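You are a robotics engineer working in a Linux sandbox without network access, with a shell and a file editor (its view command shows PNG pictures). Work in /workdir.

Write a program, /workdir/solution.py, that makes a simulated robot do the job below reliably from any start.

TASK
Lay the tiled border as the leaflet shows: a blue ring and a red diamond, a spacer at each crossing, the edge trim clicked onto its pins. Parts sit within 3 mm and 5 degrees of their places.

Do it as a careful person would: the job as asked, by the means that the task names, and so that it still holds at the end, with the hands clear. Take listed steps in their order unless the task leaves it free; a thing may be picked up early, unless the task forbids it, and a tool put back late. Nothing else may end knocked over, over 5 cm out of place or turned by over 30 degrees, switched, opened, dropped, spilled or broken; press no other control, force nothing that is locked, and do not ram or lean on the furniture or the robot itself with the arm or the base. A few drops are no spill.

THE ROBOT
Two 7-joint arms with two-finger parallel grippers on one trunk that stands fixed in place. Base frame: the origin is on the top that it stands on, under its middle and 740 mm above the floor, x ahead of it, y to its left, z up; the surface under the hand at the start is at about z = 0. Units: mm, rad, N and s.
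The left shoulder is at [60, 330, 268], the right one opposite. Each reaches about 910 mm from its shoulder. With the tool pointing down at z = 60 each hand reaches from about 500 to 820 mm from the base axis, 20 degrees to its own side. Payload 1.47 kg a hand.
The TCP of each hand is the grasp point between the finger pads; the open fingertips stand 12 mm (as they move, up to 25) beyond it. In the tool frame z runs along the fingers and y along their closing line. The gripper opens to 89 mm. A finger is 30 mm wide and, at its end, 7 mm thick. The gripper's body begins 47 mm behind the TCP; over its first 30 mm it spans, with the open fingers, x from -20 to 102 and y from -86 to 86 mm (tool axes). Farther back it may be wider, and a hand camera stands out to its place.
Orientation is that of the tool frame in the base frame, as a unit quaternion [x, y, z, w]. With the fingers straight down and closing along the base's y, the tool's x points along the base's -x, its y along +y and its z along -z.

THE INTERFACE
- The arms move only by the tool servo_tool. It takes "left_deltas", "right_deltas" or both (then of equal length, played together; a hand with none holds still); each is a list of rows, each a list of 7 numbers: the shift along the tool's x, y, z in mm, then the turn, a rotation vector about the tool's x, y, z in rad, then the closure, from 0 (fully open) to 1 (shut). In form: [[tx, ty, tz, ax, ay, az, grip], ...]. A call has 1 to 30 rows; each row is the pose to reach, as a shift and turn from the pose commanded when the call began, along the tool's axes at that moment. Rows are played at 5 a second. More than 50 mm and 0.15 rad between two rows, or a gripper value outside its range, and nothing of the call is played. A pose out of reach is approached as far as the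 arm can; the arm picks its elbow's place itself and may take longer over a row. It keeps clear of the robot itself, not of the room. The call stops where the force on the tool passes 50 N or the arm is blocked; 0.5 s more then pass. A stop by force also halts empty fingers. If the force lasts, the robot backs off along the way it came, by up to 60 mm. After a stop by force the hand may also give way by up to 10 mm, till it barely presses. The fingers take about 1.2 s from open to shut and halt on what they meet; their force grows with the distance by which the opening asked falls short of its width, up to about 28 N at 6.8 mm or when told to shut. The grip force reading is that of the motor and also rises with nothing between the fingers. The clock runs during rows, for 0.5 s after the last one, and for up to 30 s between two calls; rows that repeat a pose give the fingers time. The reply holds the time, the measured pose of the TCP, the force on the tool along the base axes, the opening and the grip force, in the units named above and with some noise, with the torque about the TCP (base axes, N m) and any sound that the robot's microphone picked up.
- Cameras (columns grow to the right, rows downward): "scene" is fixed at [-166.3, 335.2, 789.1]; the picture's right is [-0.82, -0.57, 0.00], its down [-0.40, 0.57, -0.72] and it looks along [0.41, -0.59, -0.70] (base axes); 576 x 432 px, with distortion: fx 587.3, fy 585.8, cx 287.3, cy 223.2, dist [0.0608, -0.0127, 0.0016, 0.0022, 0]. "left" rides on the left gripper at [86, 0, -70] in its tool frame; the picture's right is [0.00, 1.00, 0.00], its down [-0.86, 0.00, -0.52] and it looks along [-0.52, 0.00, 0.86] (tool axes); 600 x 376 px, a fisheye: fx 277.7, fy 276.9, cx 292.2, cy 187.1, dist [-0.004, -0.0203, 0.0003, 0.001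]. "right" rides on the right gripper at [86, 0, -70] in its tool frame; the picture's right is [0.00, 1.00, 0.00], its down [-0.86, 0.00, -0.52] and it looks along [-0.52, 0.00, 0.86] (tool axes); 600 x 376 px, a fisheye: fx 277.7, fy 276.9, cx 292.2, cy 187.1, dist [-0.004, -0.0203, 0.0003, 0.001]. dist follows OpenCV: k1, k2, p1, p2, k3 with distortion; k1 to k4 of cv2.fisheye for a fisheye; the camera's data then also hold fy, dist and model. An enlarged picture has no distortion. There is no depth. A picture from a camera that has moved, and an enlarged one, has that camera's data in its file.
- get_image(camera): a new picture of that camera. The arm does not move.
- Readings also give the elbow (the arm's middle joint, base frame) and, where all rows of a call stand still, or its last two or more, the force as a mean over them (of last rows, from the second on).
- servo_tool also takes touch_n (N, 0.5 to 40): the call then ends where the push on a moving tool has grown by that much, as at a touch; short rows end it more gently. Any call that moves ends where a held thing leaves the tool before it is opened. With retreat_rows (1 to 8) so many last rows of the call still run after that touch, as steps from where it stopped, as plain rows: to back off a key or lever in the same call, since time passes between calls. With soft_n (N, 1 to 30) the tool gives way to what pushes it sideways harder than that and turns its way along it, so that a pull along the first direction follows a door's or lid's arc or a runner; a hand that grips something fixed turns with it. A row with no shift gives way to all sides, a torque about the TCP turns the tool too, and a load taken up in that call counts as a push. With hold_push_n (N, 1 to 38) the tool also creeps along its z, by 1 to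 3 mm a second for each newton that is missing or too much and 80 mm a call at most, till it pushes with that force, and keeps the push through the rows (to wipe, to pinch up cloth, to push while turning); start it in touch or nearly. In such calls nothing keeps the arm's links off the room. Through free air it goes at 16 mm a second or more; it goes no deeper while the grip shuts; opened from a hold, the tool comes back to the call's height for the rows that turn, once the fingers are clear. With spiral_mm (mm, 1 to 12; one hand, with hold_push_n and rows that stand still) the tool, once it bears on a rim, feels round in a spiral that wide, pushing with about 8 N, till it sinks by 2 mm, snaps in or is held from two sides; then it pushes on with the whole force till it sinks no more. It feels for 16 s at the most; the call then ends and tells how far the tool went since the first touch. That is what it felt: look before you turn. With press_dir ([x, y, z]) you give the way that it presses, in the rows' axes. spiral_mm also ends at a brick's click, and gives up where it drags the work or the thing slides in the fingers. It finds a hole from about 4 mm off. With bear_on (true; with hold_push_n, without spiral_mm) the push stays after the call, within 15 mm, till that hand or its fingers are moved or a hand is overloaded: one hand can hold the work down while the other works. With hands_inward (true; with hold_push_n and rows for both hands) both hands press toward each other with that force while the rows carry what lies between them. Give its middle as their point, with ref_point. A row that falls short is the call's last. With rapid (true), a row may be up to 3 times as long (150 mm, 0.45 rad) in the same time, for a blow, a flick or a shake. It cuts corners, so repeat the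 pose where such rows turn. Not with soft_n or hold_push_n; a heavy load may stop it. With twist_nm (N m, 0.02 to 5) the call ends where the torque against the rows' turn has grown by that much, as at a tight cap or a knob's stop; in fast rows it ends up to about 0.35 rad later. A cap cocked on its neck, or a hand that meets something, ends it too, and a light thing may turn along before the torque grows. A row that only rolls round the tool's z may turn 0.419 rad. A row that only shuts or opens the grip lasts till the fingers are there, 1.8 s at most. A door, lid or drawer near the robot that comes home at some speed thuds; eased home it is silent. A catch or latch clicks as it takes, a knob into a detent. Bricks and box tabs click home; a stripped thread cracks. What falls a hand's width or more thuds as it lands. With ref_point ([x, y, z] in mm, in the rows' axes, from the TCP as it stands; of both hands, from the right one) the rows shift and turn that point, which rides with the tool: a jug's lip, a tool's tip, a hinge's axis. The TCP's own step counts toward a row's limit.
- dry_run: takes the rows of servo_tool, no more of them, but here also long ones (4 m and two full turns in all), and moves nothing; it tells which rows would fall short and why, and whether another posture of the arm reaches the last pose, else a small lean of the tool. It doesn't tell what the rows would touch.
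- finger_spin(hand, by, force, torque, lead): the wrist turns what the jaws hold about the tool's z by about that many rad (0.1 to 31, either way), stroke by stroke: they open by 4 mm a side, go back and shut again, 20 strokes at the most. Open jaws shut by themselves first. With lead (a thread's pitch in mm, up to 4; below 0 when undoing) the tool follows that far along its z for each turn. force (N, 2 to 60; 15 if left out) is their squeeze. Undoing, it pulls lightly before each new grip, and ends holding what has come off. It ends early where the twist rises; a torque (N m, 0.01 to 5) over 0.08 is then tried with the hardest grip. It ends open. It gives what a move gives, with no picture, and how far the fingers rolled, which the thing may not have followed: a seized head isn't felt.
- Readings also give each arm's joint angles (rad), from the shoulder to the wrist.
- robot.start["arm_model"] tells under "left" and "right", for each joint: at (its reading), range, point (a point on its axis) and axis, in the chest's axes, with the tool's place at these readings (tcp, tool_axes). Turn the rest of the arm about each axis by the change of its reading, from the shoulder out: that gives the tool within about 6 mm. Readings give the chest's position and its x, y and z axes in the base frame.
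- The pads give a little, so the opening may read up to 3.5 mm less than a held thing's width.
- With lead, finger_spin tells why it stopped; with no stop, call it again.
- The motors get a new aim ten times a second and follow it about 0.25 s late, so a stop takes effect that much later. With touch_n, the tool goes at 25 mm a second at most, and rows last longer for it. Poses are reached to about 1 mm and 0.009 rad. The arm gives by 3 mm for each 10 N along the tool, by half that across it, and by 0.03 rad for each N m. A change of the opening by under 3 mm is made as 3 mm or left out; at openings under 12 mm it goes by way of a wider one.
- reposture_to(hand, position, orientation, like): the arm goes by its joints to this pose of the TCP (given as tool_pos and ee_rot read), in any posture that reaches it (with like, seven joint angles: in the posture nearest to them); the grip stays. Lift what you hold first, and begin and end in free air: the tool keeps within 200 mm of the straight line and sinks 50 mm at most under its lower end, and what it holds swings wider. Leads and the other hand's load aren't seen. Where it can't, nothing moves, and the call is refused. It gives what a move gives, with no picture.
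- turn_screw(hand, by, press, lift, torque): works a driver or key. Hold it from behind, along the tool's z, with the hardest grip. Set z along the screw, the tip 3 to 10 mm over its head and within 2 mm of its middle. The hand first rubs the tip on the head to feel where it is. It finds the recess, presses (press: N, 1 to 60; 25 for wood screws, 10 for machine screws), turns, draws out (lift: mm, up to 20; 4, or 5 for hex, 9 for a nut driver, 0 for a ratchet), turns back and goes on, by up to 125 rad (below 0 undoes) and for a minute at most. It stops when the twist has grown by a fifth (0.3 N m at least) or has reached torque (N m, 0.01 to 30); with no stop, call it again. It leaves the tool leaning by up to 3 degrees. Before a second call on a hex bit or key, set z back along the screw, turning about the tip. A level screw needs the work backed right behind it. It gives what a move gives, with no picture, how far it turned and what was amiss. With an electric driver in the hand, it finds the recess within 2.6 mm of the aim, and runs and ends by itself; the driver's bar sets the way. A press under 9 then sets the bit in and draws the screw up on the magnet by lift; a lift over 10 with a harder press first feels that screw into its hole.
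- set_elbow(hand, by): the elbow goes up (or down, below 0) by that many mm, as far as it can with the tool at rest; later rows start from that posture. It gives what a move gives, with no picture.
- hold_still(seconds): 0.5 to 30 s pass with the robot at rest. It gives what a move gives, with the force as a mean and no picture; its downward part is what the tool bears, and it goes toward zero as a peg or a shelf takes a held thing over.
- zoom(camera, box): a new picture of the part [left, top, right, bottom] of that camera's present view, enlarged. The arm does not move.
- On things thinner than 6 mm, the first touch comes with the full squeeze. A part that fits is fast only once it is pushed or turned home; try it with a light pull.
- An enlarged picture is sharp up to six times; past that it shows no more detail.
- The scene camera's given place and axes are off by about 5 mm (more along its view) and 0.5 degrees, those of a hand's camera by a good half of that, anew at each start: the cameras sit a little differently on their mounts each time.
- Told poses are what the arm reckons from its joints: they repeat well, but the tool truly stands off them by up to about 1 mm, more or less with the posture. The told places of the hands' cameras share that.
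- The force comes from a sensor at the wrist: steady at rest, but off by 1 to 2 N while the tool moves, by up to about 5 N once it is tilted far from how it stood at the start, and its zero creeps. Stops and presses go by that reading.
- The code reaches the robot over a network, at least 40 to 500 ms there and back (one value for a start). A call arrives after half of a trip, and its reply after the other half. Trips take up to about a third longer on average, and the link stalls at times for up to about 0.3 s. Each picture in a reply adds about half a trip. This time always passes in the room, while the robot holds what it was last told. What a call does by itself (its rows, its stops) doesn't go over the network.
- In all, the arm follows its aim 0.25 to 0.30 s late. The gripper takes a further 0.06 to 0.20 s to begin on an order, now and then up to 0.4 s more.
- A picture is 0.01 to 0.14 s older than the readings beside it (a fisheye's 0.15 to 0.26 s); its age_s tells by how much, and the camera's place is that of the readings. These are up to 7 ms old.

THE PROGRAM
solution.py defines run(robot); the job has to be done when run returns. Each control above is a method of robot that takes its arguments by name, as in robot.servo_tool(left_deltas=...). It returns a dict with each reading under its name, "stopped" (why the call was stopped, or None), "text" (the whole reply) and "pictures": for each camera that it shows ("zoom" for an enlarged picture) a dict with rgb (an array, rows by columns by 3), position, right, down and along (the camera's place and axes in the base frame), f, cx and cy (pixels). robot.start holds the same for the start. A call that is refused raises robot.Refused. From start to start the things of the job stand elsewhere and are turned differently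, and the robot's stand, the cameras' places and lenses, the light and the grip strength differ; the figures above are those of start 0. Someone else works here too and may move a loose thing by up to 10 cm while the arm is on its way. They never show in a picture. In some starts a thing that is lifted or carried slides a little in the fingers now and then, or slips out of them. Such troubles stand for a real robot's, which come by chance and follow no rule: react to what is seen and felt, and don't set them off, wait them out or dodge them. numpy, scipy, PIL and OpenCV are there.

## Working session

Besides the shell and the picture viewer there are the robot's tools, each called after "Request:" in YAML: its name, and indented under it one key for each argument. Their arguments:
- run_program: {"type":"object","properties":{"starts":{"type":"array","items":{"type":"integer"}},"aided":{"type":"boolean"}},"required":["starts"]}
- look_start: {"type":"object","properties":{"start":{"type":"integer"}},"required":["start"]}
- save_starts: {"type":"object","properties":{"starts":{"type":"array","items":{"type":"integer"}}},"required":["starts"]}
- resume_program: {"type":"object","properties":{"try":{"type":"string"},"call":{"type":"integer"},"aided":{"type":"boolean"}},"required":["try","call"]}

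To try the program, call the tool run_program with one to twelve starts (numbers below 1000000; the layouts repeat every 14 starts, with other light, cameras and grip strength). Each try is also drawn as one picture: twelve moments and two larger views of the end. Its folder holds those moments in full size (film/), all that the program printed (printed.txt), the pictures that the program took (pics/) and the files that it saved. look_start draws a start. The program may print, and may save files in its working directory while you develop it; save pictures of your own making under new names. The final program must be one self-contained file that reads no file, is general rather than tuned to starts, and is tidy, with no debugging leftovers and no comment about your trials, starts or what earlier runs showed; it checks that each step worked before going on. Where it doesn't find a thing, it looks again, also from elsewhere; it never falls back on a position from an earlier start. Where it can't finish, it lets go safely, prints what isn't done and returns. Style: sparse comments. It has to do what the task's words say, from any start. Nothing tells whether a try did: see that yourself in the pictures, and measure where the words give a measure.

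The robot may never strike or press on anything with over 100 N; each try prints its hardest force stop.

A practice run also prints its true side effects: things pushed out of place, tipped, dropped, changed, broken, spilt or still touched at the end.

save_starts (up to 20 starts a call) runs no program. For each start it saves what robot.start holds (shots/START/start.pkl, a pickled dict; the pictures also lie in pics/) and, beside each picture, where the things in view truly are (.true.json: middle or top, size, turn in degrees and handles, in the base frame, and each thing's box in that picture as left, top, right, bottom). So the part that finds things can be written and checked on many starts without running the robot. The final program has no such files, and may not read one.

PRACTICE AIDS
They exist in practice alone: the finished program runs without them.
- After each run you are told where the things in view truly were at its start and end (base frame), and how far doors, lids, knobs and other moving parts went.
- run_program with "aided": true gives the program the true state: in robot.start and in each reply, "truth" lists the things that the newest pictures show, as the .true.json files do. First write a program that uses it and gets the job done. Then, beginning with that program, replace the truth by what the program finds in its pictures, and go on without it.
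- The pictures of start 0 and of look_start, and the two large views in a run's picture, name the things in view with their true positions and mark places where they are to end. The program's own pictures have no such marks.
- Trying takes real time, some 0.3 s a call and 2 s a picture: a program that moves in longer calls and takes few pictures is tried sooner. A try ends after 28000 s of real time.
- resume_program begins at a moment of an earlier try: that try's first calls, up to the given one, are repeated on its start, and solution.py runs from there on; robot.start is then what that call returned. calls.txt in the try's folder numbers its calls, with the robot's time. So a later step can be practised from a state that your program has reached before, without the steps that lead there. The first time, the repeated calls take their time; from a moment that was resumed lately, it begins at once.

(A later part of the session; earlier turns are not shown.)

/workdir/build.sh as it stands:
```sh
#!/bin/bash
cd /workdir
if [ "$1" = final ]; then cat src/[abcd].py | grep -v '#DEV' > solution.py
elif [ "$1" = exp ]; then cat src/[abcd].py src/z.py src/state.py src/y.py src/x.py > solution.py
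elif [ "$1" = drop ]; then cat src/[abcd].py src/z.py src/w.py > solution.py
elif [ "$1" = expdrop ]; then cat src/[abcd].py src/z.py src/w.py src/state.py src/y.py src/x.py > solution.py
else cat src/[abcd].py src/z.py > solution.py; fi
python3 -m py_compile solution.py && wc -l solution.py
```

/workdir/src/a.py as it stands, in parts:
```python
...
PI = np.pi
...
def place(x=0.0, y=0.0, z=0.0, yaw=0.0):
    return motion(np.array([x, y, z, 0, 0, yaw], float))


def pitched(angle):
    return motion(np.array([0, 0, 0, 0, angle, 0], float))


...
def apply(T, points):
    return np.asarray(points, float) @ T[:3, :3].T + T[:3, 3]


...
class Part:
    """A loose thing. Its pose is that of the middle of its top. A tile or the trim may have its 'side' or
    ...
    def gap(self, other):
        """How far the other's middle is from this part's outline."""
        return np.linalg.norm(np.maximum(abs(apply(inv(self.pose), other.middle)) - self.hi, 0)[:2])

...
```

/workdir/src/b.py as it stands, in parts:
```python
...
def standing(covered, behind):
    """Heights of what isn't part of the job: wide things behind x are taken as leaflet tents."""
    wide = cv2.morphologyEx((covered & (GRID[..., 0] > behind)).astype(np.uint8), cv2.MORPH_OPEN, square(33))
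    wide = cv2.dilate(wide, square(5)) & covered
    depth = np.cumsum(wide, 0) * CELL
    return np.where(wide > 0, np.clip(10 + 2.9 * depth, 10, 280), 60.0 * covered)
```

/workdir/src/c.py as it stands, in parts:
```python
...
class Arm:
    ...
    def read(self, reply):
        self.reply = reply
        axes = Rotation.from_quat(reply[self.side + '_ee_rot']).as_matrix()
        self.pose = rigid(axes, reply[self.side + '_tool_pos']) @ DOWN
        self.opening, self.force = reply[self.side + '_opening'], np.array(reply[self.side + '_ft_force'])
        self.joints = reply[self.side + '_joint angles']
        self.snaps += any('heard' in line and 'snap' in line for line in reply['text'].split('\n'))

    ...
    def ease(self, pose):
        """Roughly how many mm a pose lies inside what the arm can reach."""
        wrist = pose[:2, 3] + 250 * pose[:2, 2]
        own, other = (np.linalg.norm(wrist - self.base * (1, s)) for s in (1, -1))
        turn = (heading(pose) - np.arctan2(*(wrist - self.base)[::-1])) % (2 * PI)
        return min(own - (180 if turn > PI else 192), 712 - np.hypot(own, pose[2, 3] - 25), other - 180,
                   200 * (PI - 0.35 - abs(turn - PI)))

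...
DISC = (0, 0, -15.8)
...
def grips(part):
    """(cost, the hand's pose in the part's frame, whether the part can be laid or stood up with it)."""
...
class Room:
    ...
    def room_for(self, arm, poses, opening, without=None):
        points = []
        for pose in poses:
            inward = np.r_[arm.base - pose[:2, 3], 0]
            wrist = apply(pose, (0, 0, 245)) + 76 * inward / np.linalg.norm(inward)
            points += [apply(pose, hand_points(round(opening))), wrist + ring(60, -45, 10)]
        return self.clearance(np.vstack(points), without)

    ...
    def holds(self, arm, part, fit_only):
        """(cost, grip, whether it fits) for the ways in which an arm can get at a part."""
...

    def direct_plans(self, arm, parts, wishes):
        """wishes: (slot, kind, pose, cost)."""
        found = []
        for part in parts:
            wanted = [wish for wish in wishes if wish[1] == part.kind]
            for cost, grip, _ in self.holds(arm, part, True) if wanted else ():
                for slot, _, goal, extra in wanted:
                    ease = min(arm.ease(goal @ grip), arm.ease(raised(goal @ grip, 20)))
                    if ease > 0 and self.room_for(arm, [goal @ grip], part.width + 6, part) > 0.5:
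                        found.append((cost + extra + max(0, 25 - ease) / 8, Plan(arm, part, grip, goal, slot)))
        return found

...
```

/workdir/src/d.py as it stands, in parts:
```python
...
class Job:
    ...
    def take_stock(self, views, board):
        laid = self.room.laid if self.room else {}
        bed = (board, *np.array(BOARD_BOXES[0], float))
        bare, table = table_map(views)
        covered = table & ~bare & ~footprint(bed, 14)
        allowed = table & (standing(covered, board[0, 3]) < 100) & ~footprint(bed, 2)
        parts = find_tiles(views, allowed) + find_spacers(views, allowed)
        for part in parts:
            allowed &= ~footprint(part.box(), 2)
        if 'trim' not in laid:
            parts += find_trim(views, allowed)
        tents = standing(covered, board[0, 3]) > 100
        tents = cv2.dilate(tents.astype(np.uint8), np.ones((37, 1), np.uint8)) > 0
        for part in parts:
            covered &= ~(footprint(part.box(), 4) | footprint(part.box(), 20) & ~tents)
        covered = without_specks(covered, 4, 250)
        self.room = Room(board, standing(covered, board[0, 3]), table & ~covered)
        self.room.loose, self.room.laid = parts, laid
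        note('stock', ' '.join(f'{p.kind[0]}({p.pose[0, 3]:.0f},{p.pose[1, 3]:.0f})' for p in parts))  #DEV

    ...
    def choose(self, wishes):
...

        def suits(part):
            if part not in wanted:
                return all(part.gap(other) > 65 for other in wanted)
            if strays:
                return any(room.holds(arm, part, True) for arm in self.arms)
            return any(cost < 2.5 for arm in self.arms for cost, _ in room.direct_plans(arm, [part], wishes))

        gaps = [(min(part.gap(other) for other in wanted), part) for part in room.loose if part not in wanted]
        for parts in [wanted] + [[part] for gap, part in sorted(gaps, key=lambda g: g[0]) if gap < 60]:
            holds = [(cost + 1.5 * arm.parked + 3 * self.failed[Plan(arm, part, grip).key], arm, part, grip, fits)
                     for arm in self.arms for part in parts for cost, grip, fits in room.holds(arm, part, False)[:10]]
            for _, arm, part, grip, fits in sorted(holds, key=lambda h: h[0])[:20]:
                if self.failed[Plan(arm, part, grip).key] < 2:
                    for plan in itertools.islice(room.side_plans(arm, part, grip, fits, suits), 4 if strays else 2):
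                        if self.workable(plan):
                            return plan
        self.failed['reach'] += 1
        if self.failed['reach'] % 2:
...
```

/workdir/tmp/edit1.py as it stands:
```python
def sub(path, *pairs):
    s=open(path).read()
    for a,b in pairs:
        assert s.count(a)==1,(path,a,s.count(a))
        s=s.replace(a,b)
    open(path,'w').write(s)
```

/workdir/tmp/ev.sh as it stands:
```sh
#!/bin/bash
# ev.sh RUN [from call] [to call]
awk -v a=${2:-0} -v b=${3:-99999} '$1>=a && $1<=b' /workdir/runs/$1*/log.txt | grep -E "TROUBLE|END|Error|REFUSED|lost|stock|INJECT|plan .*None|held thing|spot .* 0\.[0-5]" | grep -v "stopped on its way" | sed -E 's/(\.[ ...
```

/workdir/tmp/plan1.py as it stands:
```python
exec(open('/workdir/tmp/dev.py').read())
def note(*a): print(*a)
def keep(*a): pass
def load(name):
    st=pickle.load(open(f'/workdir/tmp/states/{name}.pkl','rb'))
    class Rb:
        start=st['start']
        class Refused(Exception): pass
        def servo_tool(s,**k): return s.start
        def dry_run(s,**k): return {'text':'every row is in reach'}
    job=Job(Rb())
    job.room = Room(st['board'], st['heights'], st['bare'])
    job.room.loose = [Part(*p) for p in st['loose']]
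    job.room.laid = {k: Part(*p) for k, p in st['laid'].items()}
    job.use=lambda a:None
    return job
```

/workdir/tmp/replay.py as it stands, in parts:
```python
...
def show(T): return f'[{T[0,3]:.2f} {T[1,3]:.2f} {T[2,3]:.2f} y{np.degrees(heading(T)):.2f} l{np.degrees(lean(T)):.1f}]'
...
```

```bash
cd /workdir && for r in 033 034 035; do echo == $r; grep -E "TROUBLE|END|Error|REFUSED|lost|stock|plan |drag|spot|cut" runs/$r*/log.txt | sed -E 's/(\.[0-9])[0-9]/\1/g; s/ +/ /g' | cut -c1-170; done
```

```text
== 033
 9 lost trim top 17 None 0.6
 9 lost trim side 40 [134.9 -115.2 13.2 y-1.8 l1.3] 0.9
 9 TROUBLE a part is out of reach 
 29 stock s(108,-21) s(216,-47) t(137,-116)
 38 lost spacer top 128 [271.0 -229.0 45.9 y-178.4 l45.5] 0.9
 41 drag spacer [271.0 -229.0 45.9 y-178.4 l45.5] [24. 0. 0.]
 43 TROUBLE a part had to be drawn clear 
 51 lost spacer top 128 [253.3 -229.3 45.3 y179.1 l46.4] 1.0
 51 TROUBLE a part is out of reach 
 70 stock s(107,-21) s(216,-47) t(137,-116)
 80 lost spacer top 128 [253.2 -229.1 46.5 y91.3 l47.3] 0.9
 82 plan right spacer [253.2 -229.1 46.5 y91.3 l47.3] pick [264.8 -229.5 53.5 y-1.9 l0.0] -> None [171.5 -172.2 19.0 y68.4 l47.3]
 86 spot spacer [252.7 -229.1 46.5 y89.6 l47.7] 0.9 moved 0.5
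 89 plan right spacer [252.7 -229.1 46.5 y89.6 l47.7] pick [264.4 -229.4 53.5 y-1.3 l0.0] -> None [171.4 -172.3 18.9 y66.7 l47.7]
 92 spot spacer [252.8 -229.2 46.5 y89.6 l47.7] 0.9 moved 0.2
109 lost spacer top 192 [144.1 -160.1 4.3 y-112.6 l112.2] 0.9
111 plan right trim [136.7 -115.5 16.0 y-1.7 l0.0] pick [136.7 -115.5 35.6 y-91.7 l0.0] -> None [150.0 30.4 16.0 y-1.7 l0.0]
114 spot trim [136.7 -116.0 16.0 y-1.9 l0.0] 0.3 moved 0.6
114 TROUBLE a part is not where it was 
121 lost trim top 15 None 0.6
121 lost trim side 40 [135.1 -115.4 13.5 y-1.8 l1.1] 0.9
123 plan right spacer [144.1 -160.1 2.6 y-112.6 l112.2] pick [152.2 -163.2 29.9 y-20.7 l25.8] -> None [205.5 0.7 34.1 y-89.7 l20.6]
127 spot spacer [145.0 -160.2 2.6 y-110.7 l113.1] 0.8 moved 0.8
149 lost spacer top 128 [223.2 2.9 25.0 y1.4 l0.9] 0.9
158 plan right spacer [215.7 -47.2 25.5 y0.0 l0.0] pick [210.7 -42.3 40.9 y135.0 l0.0] -> 0 [305.6 -282.5 44.5 y0.0 l0.0]
162 spot spacer [215.9 -46.7 25.5 y26.7 l0.0] 1.0 moved 0.5
164 plan right spacer [215.9 -46.7 25.5 y26.7 l0.0] pick [209.2 -44.5 40.9 y161.7 l0.0] -> 0 [305.6 -282.5 44.5 y0.0 l0.0]
167 spot spacer [215.8 -47.1 25.5 y26.3 l0.0] 1.0 moved 0.3
186 plan right spacer [223.2 2.9 25.5 y1.4 l0.0] pick [218.1 7.7 40.9 y136.4 l0.0] -> 1 [305.6 -229.5 44.5 y0.0 l0.0]
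189 spot spacer [223.5 2.6 25.5 y1.5 l0.0] 1.0 moved 0.4
206 END sim [1065.9] real 373 cpu 47 {'servo_tool': (110, 258), 'dry_run': (49, 35), 'zoom': (26, 18), 'get_image': (17, 12), 'set_elbow': (4, 5)}
== 034
 9 lost spacer top 128 [188.2 -113.6 4.6 y-167.7 l106.0] 0.9
 12 plan right trim [165.8 -215.5 16.0 y2.8 l0.0] pick [164.3 -185.6 30.6 y92.8 l11.5] -> None [180.0 0.9 16.0 y54.4 l0.0]
 16 spot trim [165.8 -215.7 16.0 y3.4 l0.0] 0.9 moved 0.2
 28 plan right spacer [179.8 -58.2 25.5 y0.0 l0.0] pick [174.9 -53.2 40.9 y135.0 l0.0] -> None [150.0 -58.1 25.5 y51.5 l0.0]
 31 spot spacer [178.8 -58.1 25.5 y-16.2 l0.0] 1.0 moved 1.0
 33 plan right spacer [178.8 -58.1 25.5 y-16.2 l0.0] pick [185.0 -54.7 40.9 y28.8 l0.0] -> None [150.0 -58.1 25.5 y-67.7 l0.0]
 37 spot spacer [178.8 -58.3 25.5 y-15.8 l0.0] 0.9 moved 0.2
 47 TROUBLE a part is out of reach 
 69 stock s(152,-58) s(203,-123) s(205,107) t(181,0)
 73 plan left spacer [151.6 -58.4 25.5 y0.0 l0.0] pick [156.5 -53.4 40.9 y45.0 l0.0] -> 0 [303.5 -283.3 44.5 y0.0 l0.0]
 76 spot spacer [151.8 -57.2 25.5 y22.5 l0.0] 1.0 moved 1.2
 78 plan left spacer [151.8 -57.2 25.5 y22.5 l0.0] pick [154.5 -50.7 40.9 y67.5 l0.0] -> 0 [303.5 -283.3 44.5 y0.0 l0.0]
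 81 spot spacer [151.3 -57.8 25.5 y22.3 l0.0] 0.9 moved 0.8
107 plan left spacer [205.4 107.4 25.5 y0.0 l0.0] pick [210.3 112.3 40.9 y45.0 l0.0] -> 1 [303.8 -229.6 44.5 y0.0 l0.0]
110 spot spacer [205.1 110.2 25.5 y14.4 l0.0] 1.0 moved 2.9
112 plan left spacer [205.1 110.2 25.5 y14.4 l0.0] pick [208.6 116.3 40.9 y59.4 l0.0] -> 1 [303.8 -229.6 44.5 y0.0 l0.0]
117 spot spacer [205.0 108.9 25.5 y14.5 l0.0] 1.0 moved 1.3
139 END sim [748.8] real 190 cpu 14 {'servo_tool': (81, 150), 'dry_run': (32, 8), 'zoom': (14, 10), 'set_elbow': (3, 3), 'get_image': (9, 7)}
== 035
 14 lost blue top 19 None 0.6
 14 lost blue back 40 [342.4 -71.0 25.3 y70.2 l17.6] 0.8
 16 plan right blue [342.4 -71.0 25.3 y70.2 l17.6] pick [337.6 -73.2 38.3 y-112.6 l20.6] -> None [277.4 63.0 25.8 y-158.0 l90.0]
 19 spot blue [342.3 -70.4 24.5 y70.2 l17.5] 1.0 moved 0.6
 37 lost blue top 9 None 0.6
 37 lost blue side 1 [268.8 62.4 51.3 y-157.7 l1.9] 0.8
 39 plan right blue [268.8 62.4 50.0 y-157.7 l0.0] pick [268.8 62.4 59.1 y22.2 l0.0] -> None [289.4 67.9 34.5 y-157.7 l57.3]
 43 spot blue [269.5 62.1 50.0 y-157.7 l0.0] 0.7 moved 0.8
 61 lost blue top 26 [274.5 62.0 17.3 y-67.7 l0.8] 1.0
 63 plan right blue [307.2 -508.4 16.0 y-83.2 l0.0] pick [307.2 -508.4 33.1 y-83.2 l0.0] -> (0, 3) [331.3 -150.3 28.0 y-179.7 l0.0]
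 67 spot blue [307.9 -508.3 16.0 y-83.6 l0.0] 0.9 moved 0.7
 85 plan right red [300.0 -28.5 16.0 y126.0 l0.0] pick [300.0 -28.5 33.1 y-143.9 l0.0] -> (0, 1) [331.7 -256.8 28.0 y-179.7 l0.0]
 88 spot red [299.5 -27.8 16.0 y127.2 l0.0] 0.9 moved 0.9
108 END sim [427.5] real 154 cpu 6 {'servo_tool': (67, 126), 'dry_run': (24, 7), 'reposture_to': (1, 4), 'zoom': (16, 12)}
```

```bash
cd /workdir && cat > tmp/p1.py <<'E'
exec(open('/workdir/tmp/plan1.py').read())
import time
job=load('020_start44_435'); room=job.room
print(show(room.board))
pose=place(188.2,-113.6,4.6,np.radians(-167.7))
# rebuild from heading/lean
d=np.array([200-188.2,-121+113.6]); yaw=np.arctan2(-d[1],-d[0])
pose=place(188.2,-113.6,4.6,yaw)@pitched(np.radians(106))@place(yaw=PI/4)
part=Part('spacer',pose); room.loose=[part]
print(apply(pose,DISC))
for arm in job.arms:
    for c,g,f in grips(part):
        pick=pose@g
        print(arm.side,round(c,1),f,show(pick),round(arm.ease(pick)),round(room.room_for(arm,[pick],30,part),1))
E
python3 tmp/p1.py
```

```text
[303.74 -229.82 0.00 yaw 0.07 lean 0.00]
[ 201.07 -121.67    8.96]
right 0.0 True [195.75 -118.33 29.93 yaw -32.09 lean 20.05] 85 0.0
right 0.5 True [195.99 -118.48 30.33 yaw -32.09 lean 25.78] 93 0.0
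right 0.5 True [194.84 -117.77 29.64 yaw -32.09 lean 14.32] 79 0.0
right 9.8 False [201.07 -121.67 26.62 yaw -32.09 lean 0.00] 72 0.0
right 11.2 False [207.13 -125.47 29.62 yaw -32.09 lean 17.19] 87 0.0
right 9.8 False [201.07 -121.67 26.62 yaw 147.91 lean 0.00] 60 0.0
right 11.2 False [195.01 -117.87 29.62 yaw 147.91 lean 17.19] 70 0.0
left 0.0 True [195.75 -118.33 29.93 yaw -32.09 lean 20.05] 85 0.0
left 0.5 True [195.99 -118.48 30.33 yaw -32.09 lean 25.78] 93 0.0
left 0.5 True [194.84 -117.77 29.64 yaw -32.09 lean 14.32] 79 0.0
left 9.8 False [201.07 -121.67 26.62 yaw -32.09 lean 0.00] 72 0.0
left 11.2 False [207.13 -125.47 29.62 yaw -32.09 lean 17.19] 52 0.0
left 9.8 False [201.07 -121.67 26.62 yaw 147.91 lean 0.00] 72 0.0
left 11.2 False [195.01 -117.87 29.62 yaw 147.91 lean 17.19] 82 0.0
```

```bash
cd /workdir && python3 - <<'E'
exec(open('tmp/edit1.py').read())
sub('src/d.py',("""        gaps = [(min(part.gap(other) for other in wanted), part) for part in room.loose if part not in wanted]
        for parts in [wanted] + [[part] for gap, part in sorted(gaps, key=lambda g: g[0]) if gap < 60]:
""","""        for parts in [wanted] + [[part] for part in room.in_the_way(self.arms, wanted)]:
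"""),
("""        tents = standing(covered, board[0, 3]) > 100
""","""        odd = [part for part in self.room.loose if not part.ready] if self.room else []
        parts = [next((old for old in odd if old.kind == part.kind and np.linalg.norm(old.middle - part.middle) < 12), part)
                 for part in parts]
        tents = standing(covered, board[0, 3]) > 100
"""))
sub('src/c.py',("""    def direct_plans(self""","""    def in_the_way(self, arms, wanted):
        \"\"\"The loose parts, the nearest first, without which a wanted one could be got at.\"\"\"
        gaps = {part: min(part.gap(other) for other in wanted) for part in self.loose if part not in wanted}
        near, loose = sorted((part for part in gaps if gaps[part] < 60), key=gaps.get), self.loose
        self.loose = [part for part in loose if part not in near]
        helps = any(self.holds(arm, part, False) for arm in arms for part in wanted)
        self.loose = loose
        return near if helps else []

    def direct_plans(self"""))
E
./build.sh drop
```

```text
1978 solution.py
```

Request:
run_program:
  starts: [48,49,50,51,52,53]

```text
start 48: the program ran to its end; ended at 1271 s after 792 calls; force stops 0; side effects: none; picture: runs/036_start48/film.png
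truly, at the start (base frame, mm): blue cement tile middle [384.0, -143.0, 8.0], turned -5.0 degrees; blue cement tile middle [404.0, -630.0, 8.0], turned -63.0 degrees; blue cement tile middle [307.0, -14.0, 8.0], turned 78.0 degrees; blue cement tile middle [100.0, -458.0, 8.0], turned -143.0 degrees; red cement tile middle [411.0, -524.0, 8.0], turned 91.0 degrees; red cement tile middle [285.0, -100.0, 8.0], turned -149.0 degrees; red cement tile middle [303.0, -532.0, 8.0], turned -37.0 degrees; red cement tile middle [424.0, -20.0, 8.0], turned -61.0 degrees; green cross spacer middle [219.0, -145.0, 13.0], turned -77.0 degrees; green cross spacer middle [184.0, -79.0, 13.0], turned -66.0 degrees; green cross spacer middle [153.0, -123.0, 13.0], turned -74.0 degrees; front edge trim middle [160.0, -284.0, 8.0], turned -98.0 degrees; red handwheel middle [360.0, 130.0, 11.0], turned -90.0 degrees; chrome cover dome middle [275.0, 90.0, 12.0], turned -90.0 degrees; leaflet middle [552.0, -287.0, 133.0], turned -89.0 degrees; brass bonnet middle [190.0, 105.0, 29.0], turned -90.0 degrees
truly, at the end (base frame, mm): blue cement tile middle [279.0, -250.0, 20.0], turned -90.0 degrees; blue cement tile middle [332.0, -250.0, 20.0], turned 180.0 degrees; blue cement tile middle [332.0, -303.0, 20.0], turned 90.0 degrees; blue cement tile middle [279.0, -303.0, 20.0], turned 0.0 degrees; red cement tile middle [280.0, -410.0, 20.0], turned 1.0 degrees; red cement tile middle [332.0, -410.0, 20.0], turned 90.0 degrees; red cement tile middle [332.0, -357.0, 20.0], turned -180.0 degrees; red cement tile middle [279.0, -357.0, 20.0], turned -90.0 degrees; green cross spacer middle [305.0, -277.0, 32.0], turned 90.0 degrees; green cross spacer middle [306.0, -330.0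, 32.0], turned 0.0 degrees; green cross spacer middle [306.0, -383.0, 32.0], turned -90.0 degrees; front edge trim middle [246.0, -330.0, 20.0], turned 90.0 degrees; blue index button middle [270.0, 175.0, 7.0], turned -90.0 degrees; red handwheel middle [360.0, 130.0, 11.0], turned -90.0 degrees; chrome cover dome middle [275.0, 90.0, 12.0], turned -90.0 degrees; brass jumper middle [175.0, 185.0, 15.0], turned -90.0 degrees
Setback: the right arm was stopped on its way
Setback: the right arm was stopped on its way
Setback: the right arm was stopped on its way
Setback: the right arm was stopped on its way
Setback: the right arm was stopped on its way
Setback: the right arm was stopped on its way
Setback: the right arm was stopped on its way
Setback: the right arm was stopped on its way
Setback: the right arm was stopped on its way
Setback: the left arm was stopped on its way
Setback: the right arm was stopped on its way
Setback: the right arm was stopped on its way
Setback: the right arm was stopped on its way
Setback: the right arm was stopped on its way
The border is laid.

start 49: the program ran to its end; ended at 1290 s after 777 calls; force stops 0; side effects: none; picture: runs/036_start49/film.png
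truly, at the start (base frame, mm): blue cement tile middle [450.0, -77.0, 8.0], turned 10.0 degrees; blue cement tile middle [362.0, -569.0, 8.0], turned -61.0 degrees; blue cement tile middle [333.0, 17.0, 8.0], turned 120.0 degrees; blue cement tile middle [170.0, -449.0, 8.0], turned -176.0 degrees; red cement tile middle [449.0, -503.0, 8.0], turned 87.0 degrees; red cement tile middle [333.0, -100.0, 8.0], turned 170.0 degrees; red cement tile middle [264.0, -465.0, 8.0], turned -26.0 degrees; red cement tile middle [462.0, 26.0, 8.0], turned -101.0 degrees; green cross spacer middle [270.0, -102.0, 13.0], turned -68.0 degrees; green cross spacer middle [192.0, -56.0, 13.0], turned -75.0 degrees; green cross spacer middle [228.0, 22.0, 13.0], turned -79.0 degrees; front edge trim middle [209.0, -248.0, 8.0], turned -85.0 degrees; leaflet middle [602.0, -254.0, 133.0], turned -92.0 degrees; chrome cover dome middle [325.0, 140.0, 12.0], turned -90.0 degrees; red handwheel middle [410.0, 180.0, 11.0], turned -90.0 degrees; brass bonnet middle [240.0, 155.0, 29.0], turned -90.0 degrees
truly, at the end (base frame, mm): blue cement tile middle [329.0, -200.0, 20.0], turned -90.0 degrees; blue cement tile middle [382.0, -253.0, 20.0], turned 90.0 degrees; blue cement tile middle [382.0, -200.0, 20.0], turned -180.0 degrees; blue cement tile middle [328.0, -253.0, 20.0], turned 0.0 degrees; red cement tile middle [414.0, -543.0, 8.0], turned 166.0 degrees; red cement tile middle [382.0, -306.0, 20.0], turned -180.0 degrees; red cement tile middle [382.0, -359.0, 20.0], turned 90.0 degrees; red cement tile middle [328.0, -360.0, 20.0], turned 0.0 degrees; green cross spacer middle [270.0, -102.0, 13.0], turned -68.0 degrees; green cross spacer middle [192.0, -56.0, 13.0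], turned -75.0 degrees; green cross spacer middle [228.0, 22.0, 13.0], turned -79.0 degrees; front edge trim middle [209.0, -248.0, 8.0], turned -85.0 degrees; chrome cover dome middle [325.0, 140.0, 12.0], turned -90.0 degrees; brass bonnet middle [240.0, 155.0, 29.0], turned -90.0 degrees; red handwheel middle [410.0, 180.0, 11.0], turned -90.0 degrees; leaflet middle [614.0, 425.0, 133.0], turned -90.0 degrees
Setback: the right arm was stopped on its way
Setback: the right arm was stopped on its way
Setback: the right arm was stopped on its way
Setback: the right arm was stopped on its way
Setback: the right arm was stopped on its way
Setback: a part is not where it was
Setback: a part is not where it was
Setback: a part is not where it was
Setback: the grip missed
Setback: the grip missed
Setback: the right arm was stopped on its way
Setback: a part is out of reach
Setback: a part was not found
Setback: a part was not found
Setback: a part was not found
Setback: a part was not found
Setback: a part was not found
Setback: a part was not found
Setback: a part was not found
Setback: a part was not found
Not done: 1 tiles, 3 spacers, the trim, the last check

start 50: the program ran to its end; ended at 1531 s after 1085 calls; force stops 0; side effects: none; picture: runs/036_start50/film.png
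truly, at the start (base frame, mm): blue cement tile middle [429.0, -91.0, 8.0], turned -1.0 degrees; blue cement tile middle [458.0, -573.0, 8.0], turned -101.0 degrees; blue cement tile middle [336.0, 17.0, 8.0], turned 87.0 degrees; blue cement tile middle [275.0, -525.0, 8.0], turned 173.0 degrees; red cement tile middle [457.0, -473.0, 8.0], turned 90.0 degrees; red cement tile middle [337.0, -54.0, 8.0], turned -174.0 degrees; red cement tile middle [386.0, -516.0, 8.0], turned 5.0 degrees; red cement tile middle [496.0, -13.0, 8.0], turned -51.0 degrees; green cross spacer middle [236.0, -147.0, 13.0], turned -72.0 degrees; green cross spacer middle [334.0, -112.0, 13.0], turned -52.0 degrees; green cross spacer middle [235.0, -102.0, 13.0], turned -66.0 degrees; front edge trim middle [216.0, -349.0, 8.0], turned -73.0 degrees; chrome cover dome middle [325.0, 140.0, 12.0], turned -90.0 degrees; red handwheel middle [410.0, 180.0, 11.0], turned -90.0 degrees; brass bonnet middle [240.0, 155.0, 29.0], turned -90.0 degrees; leaflet middle [606.0, -275.0, 133.0], turned -90.0 degrees
truly, at the end (base frame, mm): blue cement tile middle [329.0, -253.0, 20.0], turned -1.0 degrees; blue cement tile middle [382.0, -253.0, 20.0], turned 90.0 degrees; blue cement tile middle [382.0, -200.0, 20.0], turned -180.0 degrees; blue cement tile middle [328.0, -201.0, 20.0], turned -90.0 degrees; red cement tile middle [328.0, -307.0, 20.0], turned -90.0 degrees; red cement tile middle [382.0, -360.0, 20.0], turned 90.0 degrees; red cement tile middle [328.0, -360.0, 20.0], turned 0.0 degrees; red cement tile middle [382.0, -307.0, 20.0], turned 180.0 degrees; green cross spacer middle [355.0, -281.0, 32.0], turned -90.0 degrees; green cross spacer middle [356.0, -227.0,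 32.0], turned -180.0 degrees; green cross spacer middle [356.0, -333.0, 32.0], turned -89.0 degrees; front edge trim middle [388.0, -461.0, 7.0], turned -160.0 degrees; chrome cover dome middle [325.0, 140.0, 12.0], turned -90.0 degrees; red handwheel middle [410.0, 180.0, 11.0], turned -90.0 degrees; brass bonnet middle [240.0, 155.0, 29.0], turned -90.0 degrees; leaflet middle [614.0, 425.0, 133.0], turned -90.0 degrees
Setback: the right arm was stopped on its way
Setback: the right arm was stopped on its way
Setback: the right arm was stopped on its way
Setback: the right arm was stopped on its way
Setback: the right arm was stopped on its way
Setback: the right arm was stopped on its way
Setback: the right arm was stopped on its way
Setback: the right arm was stopped on its way
Setback: the right arm was stopped on its way
Setback: a part is out of reach
Setback: a part had to be drawn clear
Setback: a part is out of reach
Setback: a part had to be drawn clear
Setback: the right arm was stopped on its way
Setback: the right arm was stopped on its way
Setback: a part is not where it was
Setback: the right arm was stopped on its way
Setback: the right arm was stopped on its way
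Setback: the right arm was stopped on its way
Setback: the right arm was stopped on its way
Setback: a part is not where it was
Setback: a part is not where it was
Setback: a part is not where it was
Setback: a part is not where it was
Setback: a part is not where it was
Setback: a part is not where it was
Setback: a part is not where it was
Setback: a part is not where it was
Not done: the trim, the last check

start 51: the program ran to its end; ended at 1318 s after 727 calls; force stops 0; side effects: none; picture: runs/036_start51/film.png
truly, at the start (base frame, mm): blue cement tile middle [408.0, -39.0, 8.0], turned -5.0 degrees; blue cement tile middle [363.0, -514.0, 8.0], turned -117.0 degrees; blue cement tile middle [279.0, 34.0, 8.0], turned 80.0 degrees; blue cement tile middle [189.0, -448.0, 8.0], turned -146.0 degrees; red cement tile middle [396.0, -393.0, 8.0], turned 108.0 degrees; red cement tile middle [297.0, -51.0, 8.0], turned 179.0 degrees; red cement tile middle [275.0, -453.0, 8.0], turned 7.0 degrees; red cement tile middle [373.0, 101.0, 8.0], turned -86.0 degrees; green cross spacer middle [175.0, -38.0, 13.0], turned -73.0 degrees; green cross spacer middle [243.0, -36.0, 13.0], turned -95.0 degrees; green cross spacer middle [153.0, 54.0, 13.0], turned -42.0 degrees; front edge trim middle [155.0, -281.0, 8.0], turned -89.0 degrees; leaflet middle [555.0, -197.0, 133.0], turned -91.0 degrees; red handwheel middle [360.0, 230.0, 11.0], turned -90.0 degrees; chrome cover dome middle [275.0, 190.0, 12.0], turned -90.0 degrees
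truly, at the end (base frame, mm): blue cement tile middle [332.0, -203.0, 20.0], turned 90.0 degrees; blue cement tile middle [278.0, -150.0, 20.0], turned -90.0 degrees; blue cement tile middle [332.0, -150.0, 20.0], turned 180.0 degrees; blue cement tile middle [278.0, -202.0, 20.0], turned -1.0 degrees; red cement tile middle [274.0, -258.0, 20.0], turned -88.0 degrees; red cement tile middle [279.0, -309.0, 20.0], turned 0.0 degrees; red cement tile middle [332.0, -310.0, 20.0], turned 90.0 degrees; red cement tile middle [332.0, -257.0, 20.0], turned -180.0 degrees; green cross spacer middle [175.0, -38.0, 13.0], turned -73.0 degrees; green cross spacer middle [243.0, -36.0, 13.0], turned -95.0 degrees; green cross spacer middle [303.0, -231.0, 31.0], turned -89.0 degrees; front edge trim middle [155.0, -281.0, 8.0], turned -89.0 degrees; red handwheel middle [360.0, 230.0, 11.0], turned -90.0 degrees; chrome cover dome middle [275.0, 190.0, 12.0], turned -90.0 degrees; brass bonnet middle [190.0, 205.0, 29.0], turned -90.0 degrees
Setback: the right arm was stopped on its way
Setback: the right arm was stopped on its way
Setback: the right arm was stopped on its way
Setback: the right arm was stopped on its way
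Setback: the right arm was stopped on its way
Setback: the right arm was stopped on its way
Setback: the right arm was stopped on its way
Setback: the right arm was stopped on its way
Setback: the right arm was stopped on its way
Setback: a part is out of reach
Setback: a part had to be drawn clear
Setback: a part is out of reach
Setback: a part had to be drawn clear
Setback: a part is out of reach
Setback: a part had to be drawn clear
Setback: a part is out of reach
Setback: a part had to be drawn clear
Setback: a part is out of reach
Setback: a part had to be drawn clear
Setback: a part is out of reach
Not done: 3 spacers, the trim, the last check

start 52: the program ran to its end; ended at 1982 s after 1169 calls; force stops 0; side effects: none; picture: runs/036_start52/film.png
truly, at the start (base frame, mm): blue cement tile middle [375.0, -52.0, 8.0], turned 2.0 degrees; blue cement tile middle [201.0, -517.0, 8.0], turned -61.0 degrees; blue cement tile middle [293.0, 92.0, 8.0], turned 80.0 degrees; blue cement tile middle [186.0, -441.0, 8.0], turned 176.0 degrees; red cement tile middle [396.0, -471.0, 8.0], turned 92.0 degrees; red cement tile middle [307.0, -12.0, 8.0], turned -174.0 degrees; red cement tile middle [299.0, -456.0, 8.0], turned 7.0 degrees; red cement tile middle [413.0, 47.0, 8.0], turned -79.0 degrees; green cross spacer middle [105.0, -121.0, 13.0], turned -59.0 degrees; green cross spacer middle [136.0, -17.0, 13.0], turned -113.0 degrees; green cross spacer middle [223.0, 14.0, 13.0], turned -59.0 degrees; front edge trim middle [157.0, -267.0, 8.0], turned -89.0 degrees; leaflet middle [545.0, -223.0, 133.0], turned -92.0 degrees; red handwheel middle [360.0, 230.0, 11.0], turned -90.0 degrees; chrome cover dome middle [275.0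, 190.0, 12.0], turned -90.0 degrees; brass bonnet middle [190.0, 205.0, 29.0], turned -90.0 degrees
truly, at the end (base frame, mm): blue cement tile middle [332.0, -203.0, 20.0], turned 90.0 degrees; blue cement tile middle [279.0, -151.0, 20.0], turned -89.0 degrees; blue cement tile middle [332.0, -150.0, 20.0], turned -180.0 degrees; blue cement tile middle [279.0, -203.0, 20.0], turned 0.0 degrees; red cement tile middle [278.0, -257.0, 20.0], turned -90.0 degrees; red cement tile middle [332.0, -310.0, 20.0], turned 90.0 degrees; red cement tile middle [332.0, -256.0, 20.0], turned 180.0 degrees; red cement tile middle [278.0, -310.0, 20.0], turned 0.0 degrees; green cross spacer middle [306.0, -284.0, 32.0], turned -91.0 degrees; green cross spacer middle [306.0, -230.0, 32.0], turned -180.0 degrees; green cross spacer middle [306.0, -177.0, 32.0], turned 90.0 degrees; front edge trim middle [246.0, -230.0, 20.0], turned -90.0 degrees; red handwheel middle [360.0, 230.0, 11.0], turned -90.0 degrees; chrome cover dome middle [275.0, 190.0, 12.0], turned -90.0 degrees; brass bonnet middle [190.0, 205.0, 29.0], turned -90.0 degrees; leaflet middle [564.0, 475.0, 133.0], turned -90.0 degrees
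Setback: the grip missed
Setback: the right arm was stopped on its way
Setback: the right arm was stopped on its way
Setback: the right arm was stopped on its way
Setback: the left arm was stopped on its way
Setback: the left arm was stopped on its way
Setback: the left arm was stopped on its way
Setback: the right arm was stopped on its way
Setback: the right arm was stopped on its way
Setback: the right arm was stopped on its way
Setback: the right arm was stopped on its way
Setback: the right arm was stopped on its way
Setback: the right arm was stopped on its way
Setback: the right arm was stopped on its way
Setback: the right arm was stopped on its way
Setback: the right arm was stopped on its way
Setback: the trim does not click
Setback: the trim has to be laid anew
Setback: the right arm was stopped on its way
Setback: the trim does not click
Setback: the trim has to be laid anew
The border is laid.

start 53: the program ran to its end; ended at 871 s after 640 calls; force stops 0; side effects: none; picture: runs/036_start53/film.png
truly, at the start (base frame, mm): blue cement tile middle [396.0, -33.0, 8.0], turned -20.0 degrees; blue cement tile middle [324.0, -539.0, 8.0], turned -101.0 degrees; blue cement tile middle [276.0, 85.0, 8.0], turned 90.0 degrees; blue cement tile middle [189.0, -425.0, 8.0], turned 158.0 degrees; red cement tile middle [399.0, -465.0, 8.0], turned 89.0 degrees; red cement tile middle [274.0, -11.0, 8.0], turned 161.0 degrees; red cement tile middle [269.0, -456.0, 8.0], turned -4.0 degrees; red cement tile middle [407.0, 65.0, 8.0], turned -99.0 degrees; green cross spacer middle [151.0, -71.0, 13.0], turned -106.0 degrees; green cross spacer middle [101.0, -38.0, 13.0], turned -49.0 degrees; green cross spacer middle [164.0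, -1.0, 13.0], turned -72.0 degrees; front edge trim middle [170.0, -235.0, 8.0], turned -92.0 degrees; leaflet middle [571.0, -302.0, 133.0], turned -90.0 degrees; chrome cover dome middle [275.0, 190.0, 12.0], turned -90.0 degrees; red handwheel middle [360.0, 230.0, 11.0], turned -90.0 degrees; brass bonnet middle [190.0, 205.0, 29.0], turned -90.0 degrees
truly, at the end (base frame, mm): blue cement tile middle [332.0, -150.0, 20.0], turned -180.0 degrees; blue cement tile middle [279.0, -150.0, 20.0], turned -90.0 degrees; blue cement tile middle [332.0, -204.0, 20.0], turned 90.0 degrees; blue cement tile middle [278.0, -204.0, 20.0], turned 0.0 degrees; red cement tile middle [279.0, -257.0, 20.0], turned -90.0 degrees; red cement tile middle [279.0, -310.0, 20.0], turned 0.0 degrees; red cement tile middle [332.0, -310.0, 20.0], turned 90.0 degrees; red cement tile middle [332.0, -257.0, 20.0], turned 180.0 degrees; green cross spacer middle [306.0, -177.0, 32.0], turned -180.0 degrees; green cross spacer middle [306.0, -230.0, 32.0], turned -180.0 degrees; green cross spacer middle [305.0, -283.0, 32.0], turned -91.0 degrees; front edge trim middle [246.0, -230.0, 20.0], turned -90.0 degrees; red handwheel middle [360.0, 230.0, 11.0], turned -90.0 degrees; chrome cover dome middle [275.0, 190.0, 12.0], turned -90.0 degrees; brass bonnet middle [190.0, 205.0, 29.0], turned -90.0 degrees; leaflet middle [564.0, 475.0, 133.0], turned -90.0 degrees
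Setback: the grip missed
Setback: the right arm was stopped on its way
Setback: the right arm was stopped on its way
Setback: the right arm was stopped on its way
Setback: the right arm was stopped on its way
Setback: the right arm was stopped on its way
Setback: the right arm was stopped on its way
Setback: the right arm was stopped on its way
Setback: the right arm was stopped on its way
Setback: the right arm was stopped on its way
Setback: the right arm was stopped on its way
The border is laid.
```

```bash
cd /workdir && tmp/ev.sh 036_start49 300 520 | head -50; echo; tmp/ev.sh 036_start50 600 1100 | head -70
```

```text
313 INJECT red [405.8 -398.9 141.0 y166.7 l0.0]
321 lost red top 66 None 0.6
321 lost red back 40 None 0.6
321 lost red side 40 None 0.6
328 lost red top 71 None 0.6
328 lost red back 40 None 0.6
328 lost red side 40 [335.9 -385.9 50.7 y89.3 l12.2] 0.6
330 plan right red [335.9 -385.9 50.7 y89.3 l12.2] pick [335.8 -384.0 59.6 y-90.6 l12.2] -> None [329.7 -492.4 34.5 y89.3 l57.3]
334 spot red [335.9 -388.7 51.6 y90.0 l11.9] 0.3 moved 2.7
334 TROUBLE a part is not where it was 
340 lost red top 59 None 0.6
340 lost red side 1 None 0.6
340 lost red back 40 None 0.6
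340 lost red side 40 [387.0 -383.0 49.8 y90.1 l5.4] 0.6
349 plan right red [387.0 -383.0 50.0 y90.1 l0.0] pick [387.0 -383.0 59.1 y-89.8 l0.0] -> None [390.0 -492.4 34.5 y90.1 l57.3]
352 spot red [385.9 -384.7 50.0 y89.8 l0.0] 0.4 moved 2.1
352 TROUBLE a part is not where it was 
358 lost red top 69 None 0.6
358 lost red side 1 None 0.6
358 lost red back 40 None 0.6
358 lost red side 40 None 0.6
364 lost red top 70 None 0.6
364 lost red side 1 None 0.6
364 lost red back 40 [388.3 -313.4 45.6 y0.2 l9.7] 0.6
364 lost red side 40 [388.3 -313.4 45.6 y0.2 l9.7] 0.6
366 plan right red [388.3 -313.4 45.6 y0.2 l9.7] pick [393.7 -313.3 60.6 y-179.8 l10.3] -> None [442.0 -471.4 25.8 y0.2 l90.0]
369 spot red [388.7 -313.4 45.5 y0.4 l9.8] 0.0 moved 0.4
369 TROUBLE a part is not where it was 
375 lost red top 61 None 0.6
375 lost red back 1 None 0.6
375 lost red back 40 None 0.6
375 lost red side 40 [404.8 -306.6 48.2 y0.0 l14.7] 0.6
377 plan right red [404.8 -306.6 48.2 y0.0 l14.7] pick [400.3 -306.6 57.7 y-179.9 l2.5] -> None [370.6 -479.6 34.5 y22.9 l57.3]
380 spot red [405.8 -305.9 46.8 y-0.0 l14.4] 0.5 moved 1.2
384 TROUBLE the grip missed 
392 lost red top 66 None 0.6
392 lost red side 1 None 0.6
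392 lost red back 40 None 0.6
392 lost red side 40 None 0.6
399 lost red top 72 None 0.6
399 lost red side 1 None 0.6
399 lost red back 40 None 0.6
399 lost red side 40 [342.3 -375.3 48.8 y89.8 l17.3] 0.6
401 plan right red [342.3 -375.3 48.8 y89.8 l17.3] pick [342.2 -371.2 58.6 y-90.2 l0.5] -> None [329.9 -492.4 34.5 y89.8 l57.3]
409 TROUBLE the grip missed 
417 lost red top 62 None 0.6
417 lost red side 1 None 0.6
417 lost red back 40 None 0.6
417 lost red side 40 None 0.6
423 lost red top 61 [388.5 -299.5 13.5 y178.2 l4.2] 0.6

619 stock s(237,-146) s(298,-115) t(218,-348)
623 TROUBLE a part had to be drawn clear 
631 lost spacer top 128 [298.7 -113.2 4.8 y124.4 l110.6] 0.9
633 plan right spacer [298.7 -113.2 3.0 y124.4 l110.6] pick [292.6 -117.4 29.2 y-145.8 l14.3] -> None [306.1 -89.5 27.6 y72.8 l30.4]
643 INJECT spacer [306.1 -89.5 55.6 y72.8 l30.4]
656 lost spacer top 64 [259.0 -20.3 4.4 y100.2 l106.3] 0.9
658 plan right spacer [259.0 -20.3 4.1 y100.2 l106.3] pick [255.4 -28.4 29.5 y-114.2 l20.1] -> None [270.1 5.3 31.8 y123.1 l20.3]
667 INJECT spacer [260.6 -16.7 51.5 y104.8 l95.4]
677 lost spacer top 128 [134.1 -31.1 3.5 y159.6 l107.2] 0.9
679 plan right spacer [134.1 -31.1 3.9 y159.6 l107.2] pick [140.5 -44.8 26.2 y-65.0 l0.0] -> None [144.8 -17.5 3.6 y159.6 l107.2]
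686 plan right spacer [134.6 -30.6 3.9 y160.4 l105.0] pick [140.9 -44.4 25.6 y-65.3 l0.0] -> None [144.8 -17.3 4.2 y160.4 l105.0]
689 spot spacer [134.5 -30.7 3.9 y160.5 l104.8] 0.9 moved 0.1
706 lost spacer top 128 [145.1 -16.4 4.9 y158.4 l106.6] 0.9
708 plan right spacer [145.1 -16.4 4.0 y158.4 l106.6] pick [148.9 -24.5 29.5 y-64.9 l20.1] -> None [148.0 -24.5 31.8 y158.4 l20.7]
714 plan right spacer [145.0 -17.4 4.0 y161.4 l103.0] pick [149.0 -25.6 28.6 y-64.2 l20.1] -> None [148.3 -25.1 32.1 y161.4 l17.1]
717 spot spacer [145.2 -17.4 4.0 y161.5 l102.6] 0.9 moved 0.1
734 plan right spacer [148.3 -25.1 32.1 y161.4 l17.1] pick [140.1 -24.2 46.8 y-153.6 l17.1] -> None [150.0 -28.5 25.5 y161.4 l0.0]
739 spot spacer [148.3 -25.0 32.0 y161.4 l17.5] 0.2 moved 0.1
739 TROUBLE a part is not where it was 
745 lost spacer top 128 [151.9 -31.2 25.2 y-18.5 l1.0] 0.9
756 spot spacer [237.3 -145.4 25.5 y19.8 l0.0] 1.0 moved 0.4
779 spot spacer [151.9 -31.1 25.5 y-19.0 l0.0] 1.0 moved 0.2
809 INJECT trim [295.5 -279.1 50.5 y1.5 l0.0]
819 lost trim top 12 None 0.6
819 lost trim side 40 [273.3 -285.0 25.3 y-1.0 l1.5] 0.9
821 plan right trim [273.3 -285.0 25.3 y178.9 l1.5] pick [273.8 -285.2 45.0 y-91.0 l1.5] -> None [347.4 -467.1 29.4 y162.2 l62.2]
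825 spot trim [273.3 -285.2 25.7 y178.8 l1.6] 1.0 moved 0.2
831 INJECT trim [341.0 -410.1 78.1 y166.4 l47.0]
841 lost trim top 2 None 0.6
841 lost trim side 1 None 0.6
841 lost trim side 40 [363.3 -405.2 37.3 y-14.5 l12.2] 0.9
843 plan right trim [363.3 -405.2 37.3 y165.4 l12.2] pick [363.0 -409.4 56.5 y-104.5 l12.2] -> None [347.4 -467.1 29.4 y162.2 l62.2]
863 lost trim top 16 [349.3 -467.1 31.0 y-22.2 l8.2] 0.8
865 plan right trim [349.3 -467.1 31.0 y-22.2 l8.2] pick [348.8 -469.9 50.5 y67.7 l8.2] -> None [390.0 -500.9 16.0 y-45.1 l0.0]
868 spot trim [349.6 -467.3 31.5 y-22.1 l8.0] 0.9 moved 0.4
875 INJECT trim [390.0 -500.9 48.0 y-45.1 l0.0]
885 lost trim top 13 [388.9 -499.6 16.2 y135.5 l0.4] 0.8
921 INJECT trim [383.5 -434.6 69.0 y103.7 l0.0]
931 lost trim top 2 None 0.6
931 lost trim side 40 [388.8 -459.8 14.0 y-69.2 l0.5] 0.9
940 plan right trim [388.8 -459.8 14.0 y-69.2 l0.0] pick [388.8 -459.8 33.6 y20.7 l0.0] -> None [347.4 -467.1 29.4 y162.2 l62.2]
944 spot trim [389.2 -459.4 14.0 y-69.4 l0.0] 0.4 moved 0.5
944 TROUBLE a part is not where it was 
951 lost trim top 2 None 0.6
951 lost trim side 1 [388.5 -459.8 15.3 y-69.4 l0.9] 0.9
960 plan right trim [388.5 -459.8 14.0 y-69.4 l0.0] pick [388.5 -459.8 33.6 y20.5 l0.0] -> None [347.4 -467.1 29.4 y162.2 l62.2]
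964 spot trim [389.6 -459.1 14.0 y-69.4 l0.0] 0.4 moved 1.3
964 TROUBLE a part is not where it was 
971 lost trim top 1 None 0.6
971 lost trim side 1 [388.6 -460.0 15.1 y-69.4 l0.9] 0.9
980 plan right trim [388.6 -460.0 14.0 y-69.4 l0.0] pick [388.6 -460.0 33.6 y20.5 l0.0] -> None [347.4 -467.1 29.4 y162.2 l62.2]
984 spot trim [389.2 -459.3 14.0 y-69.5 l0.0] 0.5 moved 0.9
984 TROUBLE a part is not where it was 
991 lost trim top 2 None 0.6
991 lost trim side 1 [388.7 -460.0 15.3 y-69.4 l0.9] 0.9
1000 plan right trim [388.7 -460.0 14.0 y-69.4 l0.0] pick [388.7 -460.0 33.6 y20.5 l0.0] -> None [347.4 -467.1 29.4 y162.2 l62.2]
1004 spot trim [389.5 -459.4 14.0 y-69.4 l0.0] 0.4 moved 0.9
1004 TROUBLE a part is not where it was 
1011 lost trim top 2 None 0.6
1011 lost trim side 1 [388.5 -460.1 15.2 y-69.4 l0.9] 0.9
1020 plan right trim [388.5 -460.1 14.0 y-69.4 l0.0] pick [388.5 -460.1 33.6 y20.5 l0.0] -> None [347.4 -467.1 29.4 y162.2 l62.2]
1024 spot trim [388.3 -459.4 14.0 y-69.5 l0.0] 0.5 moved 0.7
1024 TROUBLE a part is not where it was 
1031 lost trim top 2 None 0.6
1031 lost trim side 1 [388.5 -460.0 15.3 y-69.4 l1.1] 0.9
1040 plan right trim [388.5 -460.0 14.0 y-69.4 l0.0] pick [388.5 -460.0 33.6 y20.5 l0.0] -> None [347.4 -467.1 29.4 y162.2 l62.2]
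1043 spot trim [388.6 -459.7 14.0 y-69.5 l0.0] 0.4 moved 0.3
1043 TROUBLE a part is not where it was 
1050 lost trim top 3 None 0.6
1050 lost trim side 1 [388.8 -460.0 15.3 y-69.4 l0.8] 0.9
```

```bash
cd /workdir && awk '$1>=380' runs/036_start51/log.txt | grep -E "TROUBLE|lost|drag|INJECT|stock|tile \(|inspect|cut" | sed -E 's/(\.[0-9])[0-9]/\1/g; s/ +/ /g' | cut -c1-150 | head -50; cat tmp/pics.py
```

```text
384 tile (1, 1) off [-9.0 0.1] -0.0 1.0
389 tile (1, 1) off [-1.3 0.1] -0.0 1.0
394 tile (1, 1) off [-1.1 -0.0] -0.1 1.0
422 cut right [230.1 -462.1 68.6 y152.7 l0.3] aim [269.2 -203.2 67.6 y-88.5 l0.0] [-0.3, 0.0, 0.1] stopped in row 4 (right hand): the held thing left 
422 TROUBLE the right arm was stopped on its way 
431 lost blue top 16 [201.0 -487.5 16.7 y-135.3 l0.8] 1.0
454 tile (1, 2) off [-9.1 -0.7] 0.4 1.0
459 tile (1, 2) off [0.6 0.1 ] 0.0 1.0
476 INJECT spacer [312.0 -255.9 60.5 y4.2 l0.0]
477 TROUBLE the right arm was stopped on its way 
486 lost spacer top 128 [292.5 -230.4 35.5 y179.5 l79.1] 0.9
486 TROUBLE a part is out of reach 
508 stock s(175,-39) s(243,-37) t(156,-281)
517 lost spacer top 128 [292.4 -230.4 35.4 y178.8 l78.9] 0.8
520 drag spacer [292.4 -230.4 35.4 y178.8 l78.9] [-12. -20.7 0. ]
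522 TROUBLE a part had to be drawn clear 
530 lost spacer top 128 [292.6 -229.8 35.7 y-179.9 l75.8] 0.9
530 TROUBLE a part is out of reach 
549 stock s(175,-38) s(244,-37) t(156,-281)
559 lost spacer top 128 [292.6 -230.1 36.0 y-179.0 l75.7] 0.8
561 drag spacer [292.6 -230.1 36.0 y-179.0 l75.7] [-12. -20.7 0. ]
563 TROUBLE a part had to be drawn clear 
571 lost spacer top 128 [292.5 -230.1 35.1 y179.5 l77.5] 0.9
571 TROUBLE a part is out of reach 
590 stock s(175,-39) s(243,-36) t(156,-281)
600 lost spacer top 128 [292.5 -230.2 35.2 y-179.6 l77.2] 0.9
602 drag spacer [292.5 -230.2 35.2 y-179.6 l77.2] [-12. -20.7 0. ]
604 TROUBLE a part had to be drawn clear 
612 lost spacer top 128 [292.5 -230.1 35.1 y179.0 l77.2] 0.9
612 TROUBLE a part is out of reach 
631 stock s(175,-39) s(243,-36) t(156,-281)
641 lost spacer top 128 [292.5 -230.4 34.9 y179.5 l78.1] 0.8
643 drag spacer [292.5 -230.4 34.9 y179.5 l78.1] [24. 0. 0.]
645 TROUBLE a part had to be drawn clear 
653 lost spacer top 128 [291.6 -230.6 34.3 y-179.2 l79.0] 0.9
653 TROUBLE a part is out of reach 
672 stock s(175,-39) s(244,-37) t(156,-281)
682 lost spacer top 128 [291.6 -230.5 35.0 y-177.8 l79.7] 0.9
684 drag spacer [291.6 -230.5 35.0 y-177.8 l79.7] [-12. -20.7 0. ]
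686 TROUBLE a part had to be drawn clear 
694 lost spacer top 128 [290.9 -230.7 34.7 y-179.7 l78.9] 0.9
694 TROUBLE a part is out of reach 
714 stock s(175,-39) s(243,-36) t(156,-282)
724 lost spacer top 128 [290.8 -230.9 34.6 y-179.1 l79.3] 0.9
# pics.py RUN k k ... [RUN k ...] : raw pictures of the given calls -> tmp/g1.png
import sys
args=sys.argv[1:]; sys.argv=sys.argv[:1]
exec(open('/workdir/tmp/replay.py').read())
ims=[]
for a in args:
    if 'start' in a: rec=Replay(a).rec; continue
    k=int(a)
    while not (isinstance(rec[k-1][2],dict) and rec[k-1][2]['pictures']): k-=1
    im=np.clip(cv2.imdecode(list(rec[k-1][2]['pictures'].values())[0]['rgb'],1)[:,:,::-1]*1.2,0,255).astype(np.uint8).copy(); cv2.putText(im,str(k),(5,20),0,.7,(255,255,255),2); ims.append(im)
montage(ims,3 if len(ims)!=4 else 2)
```

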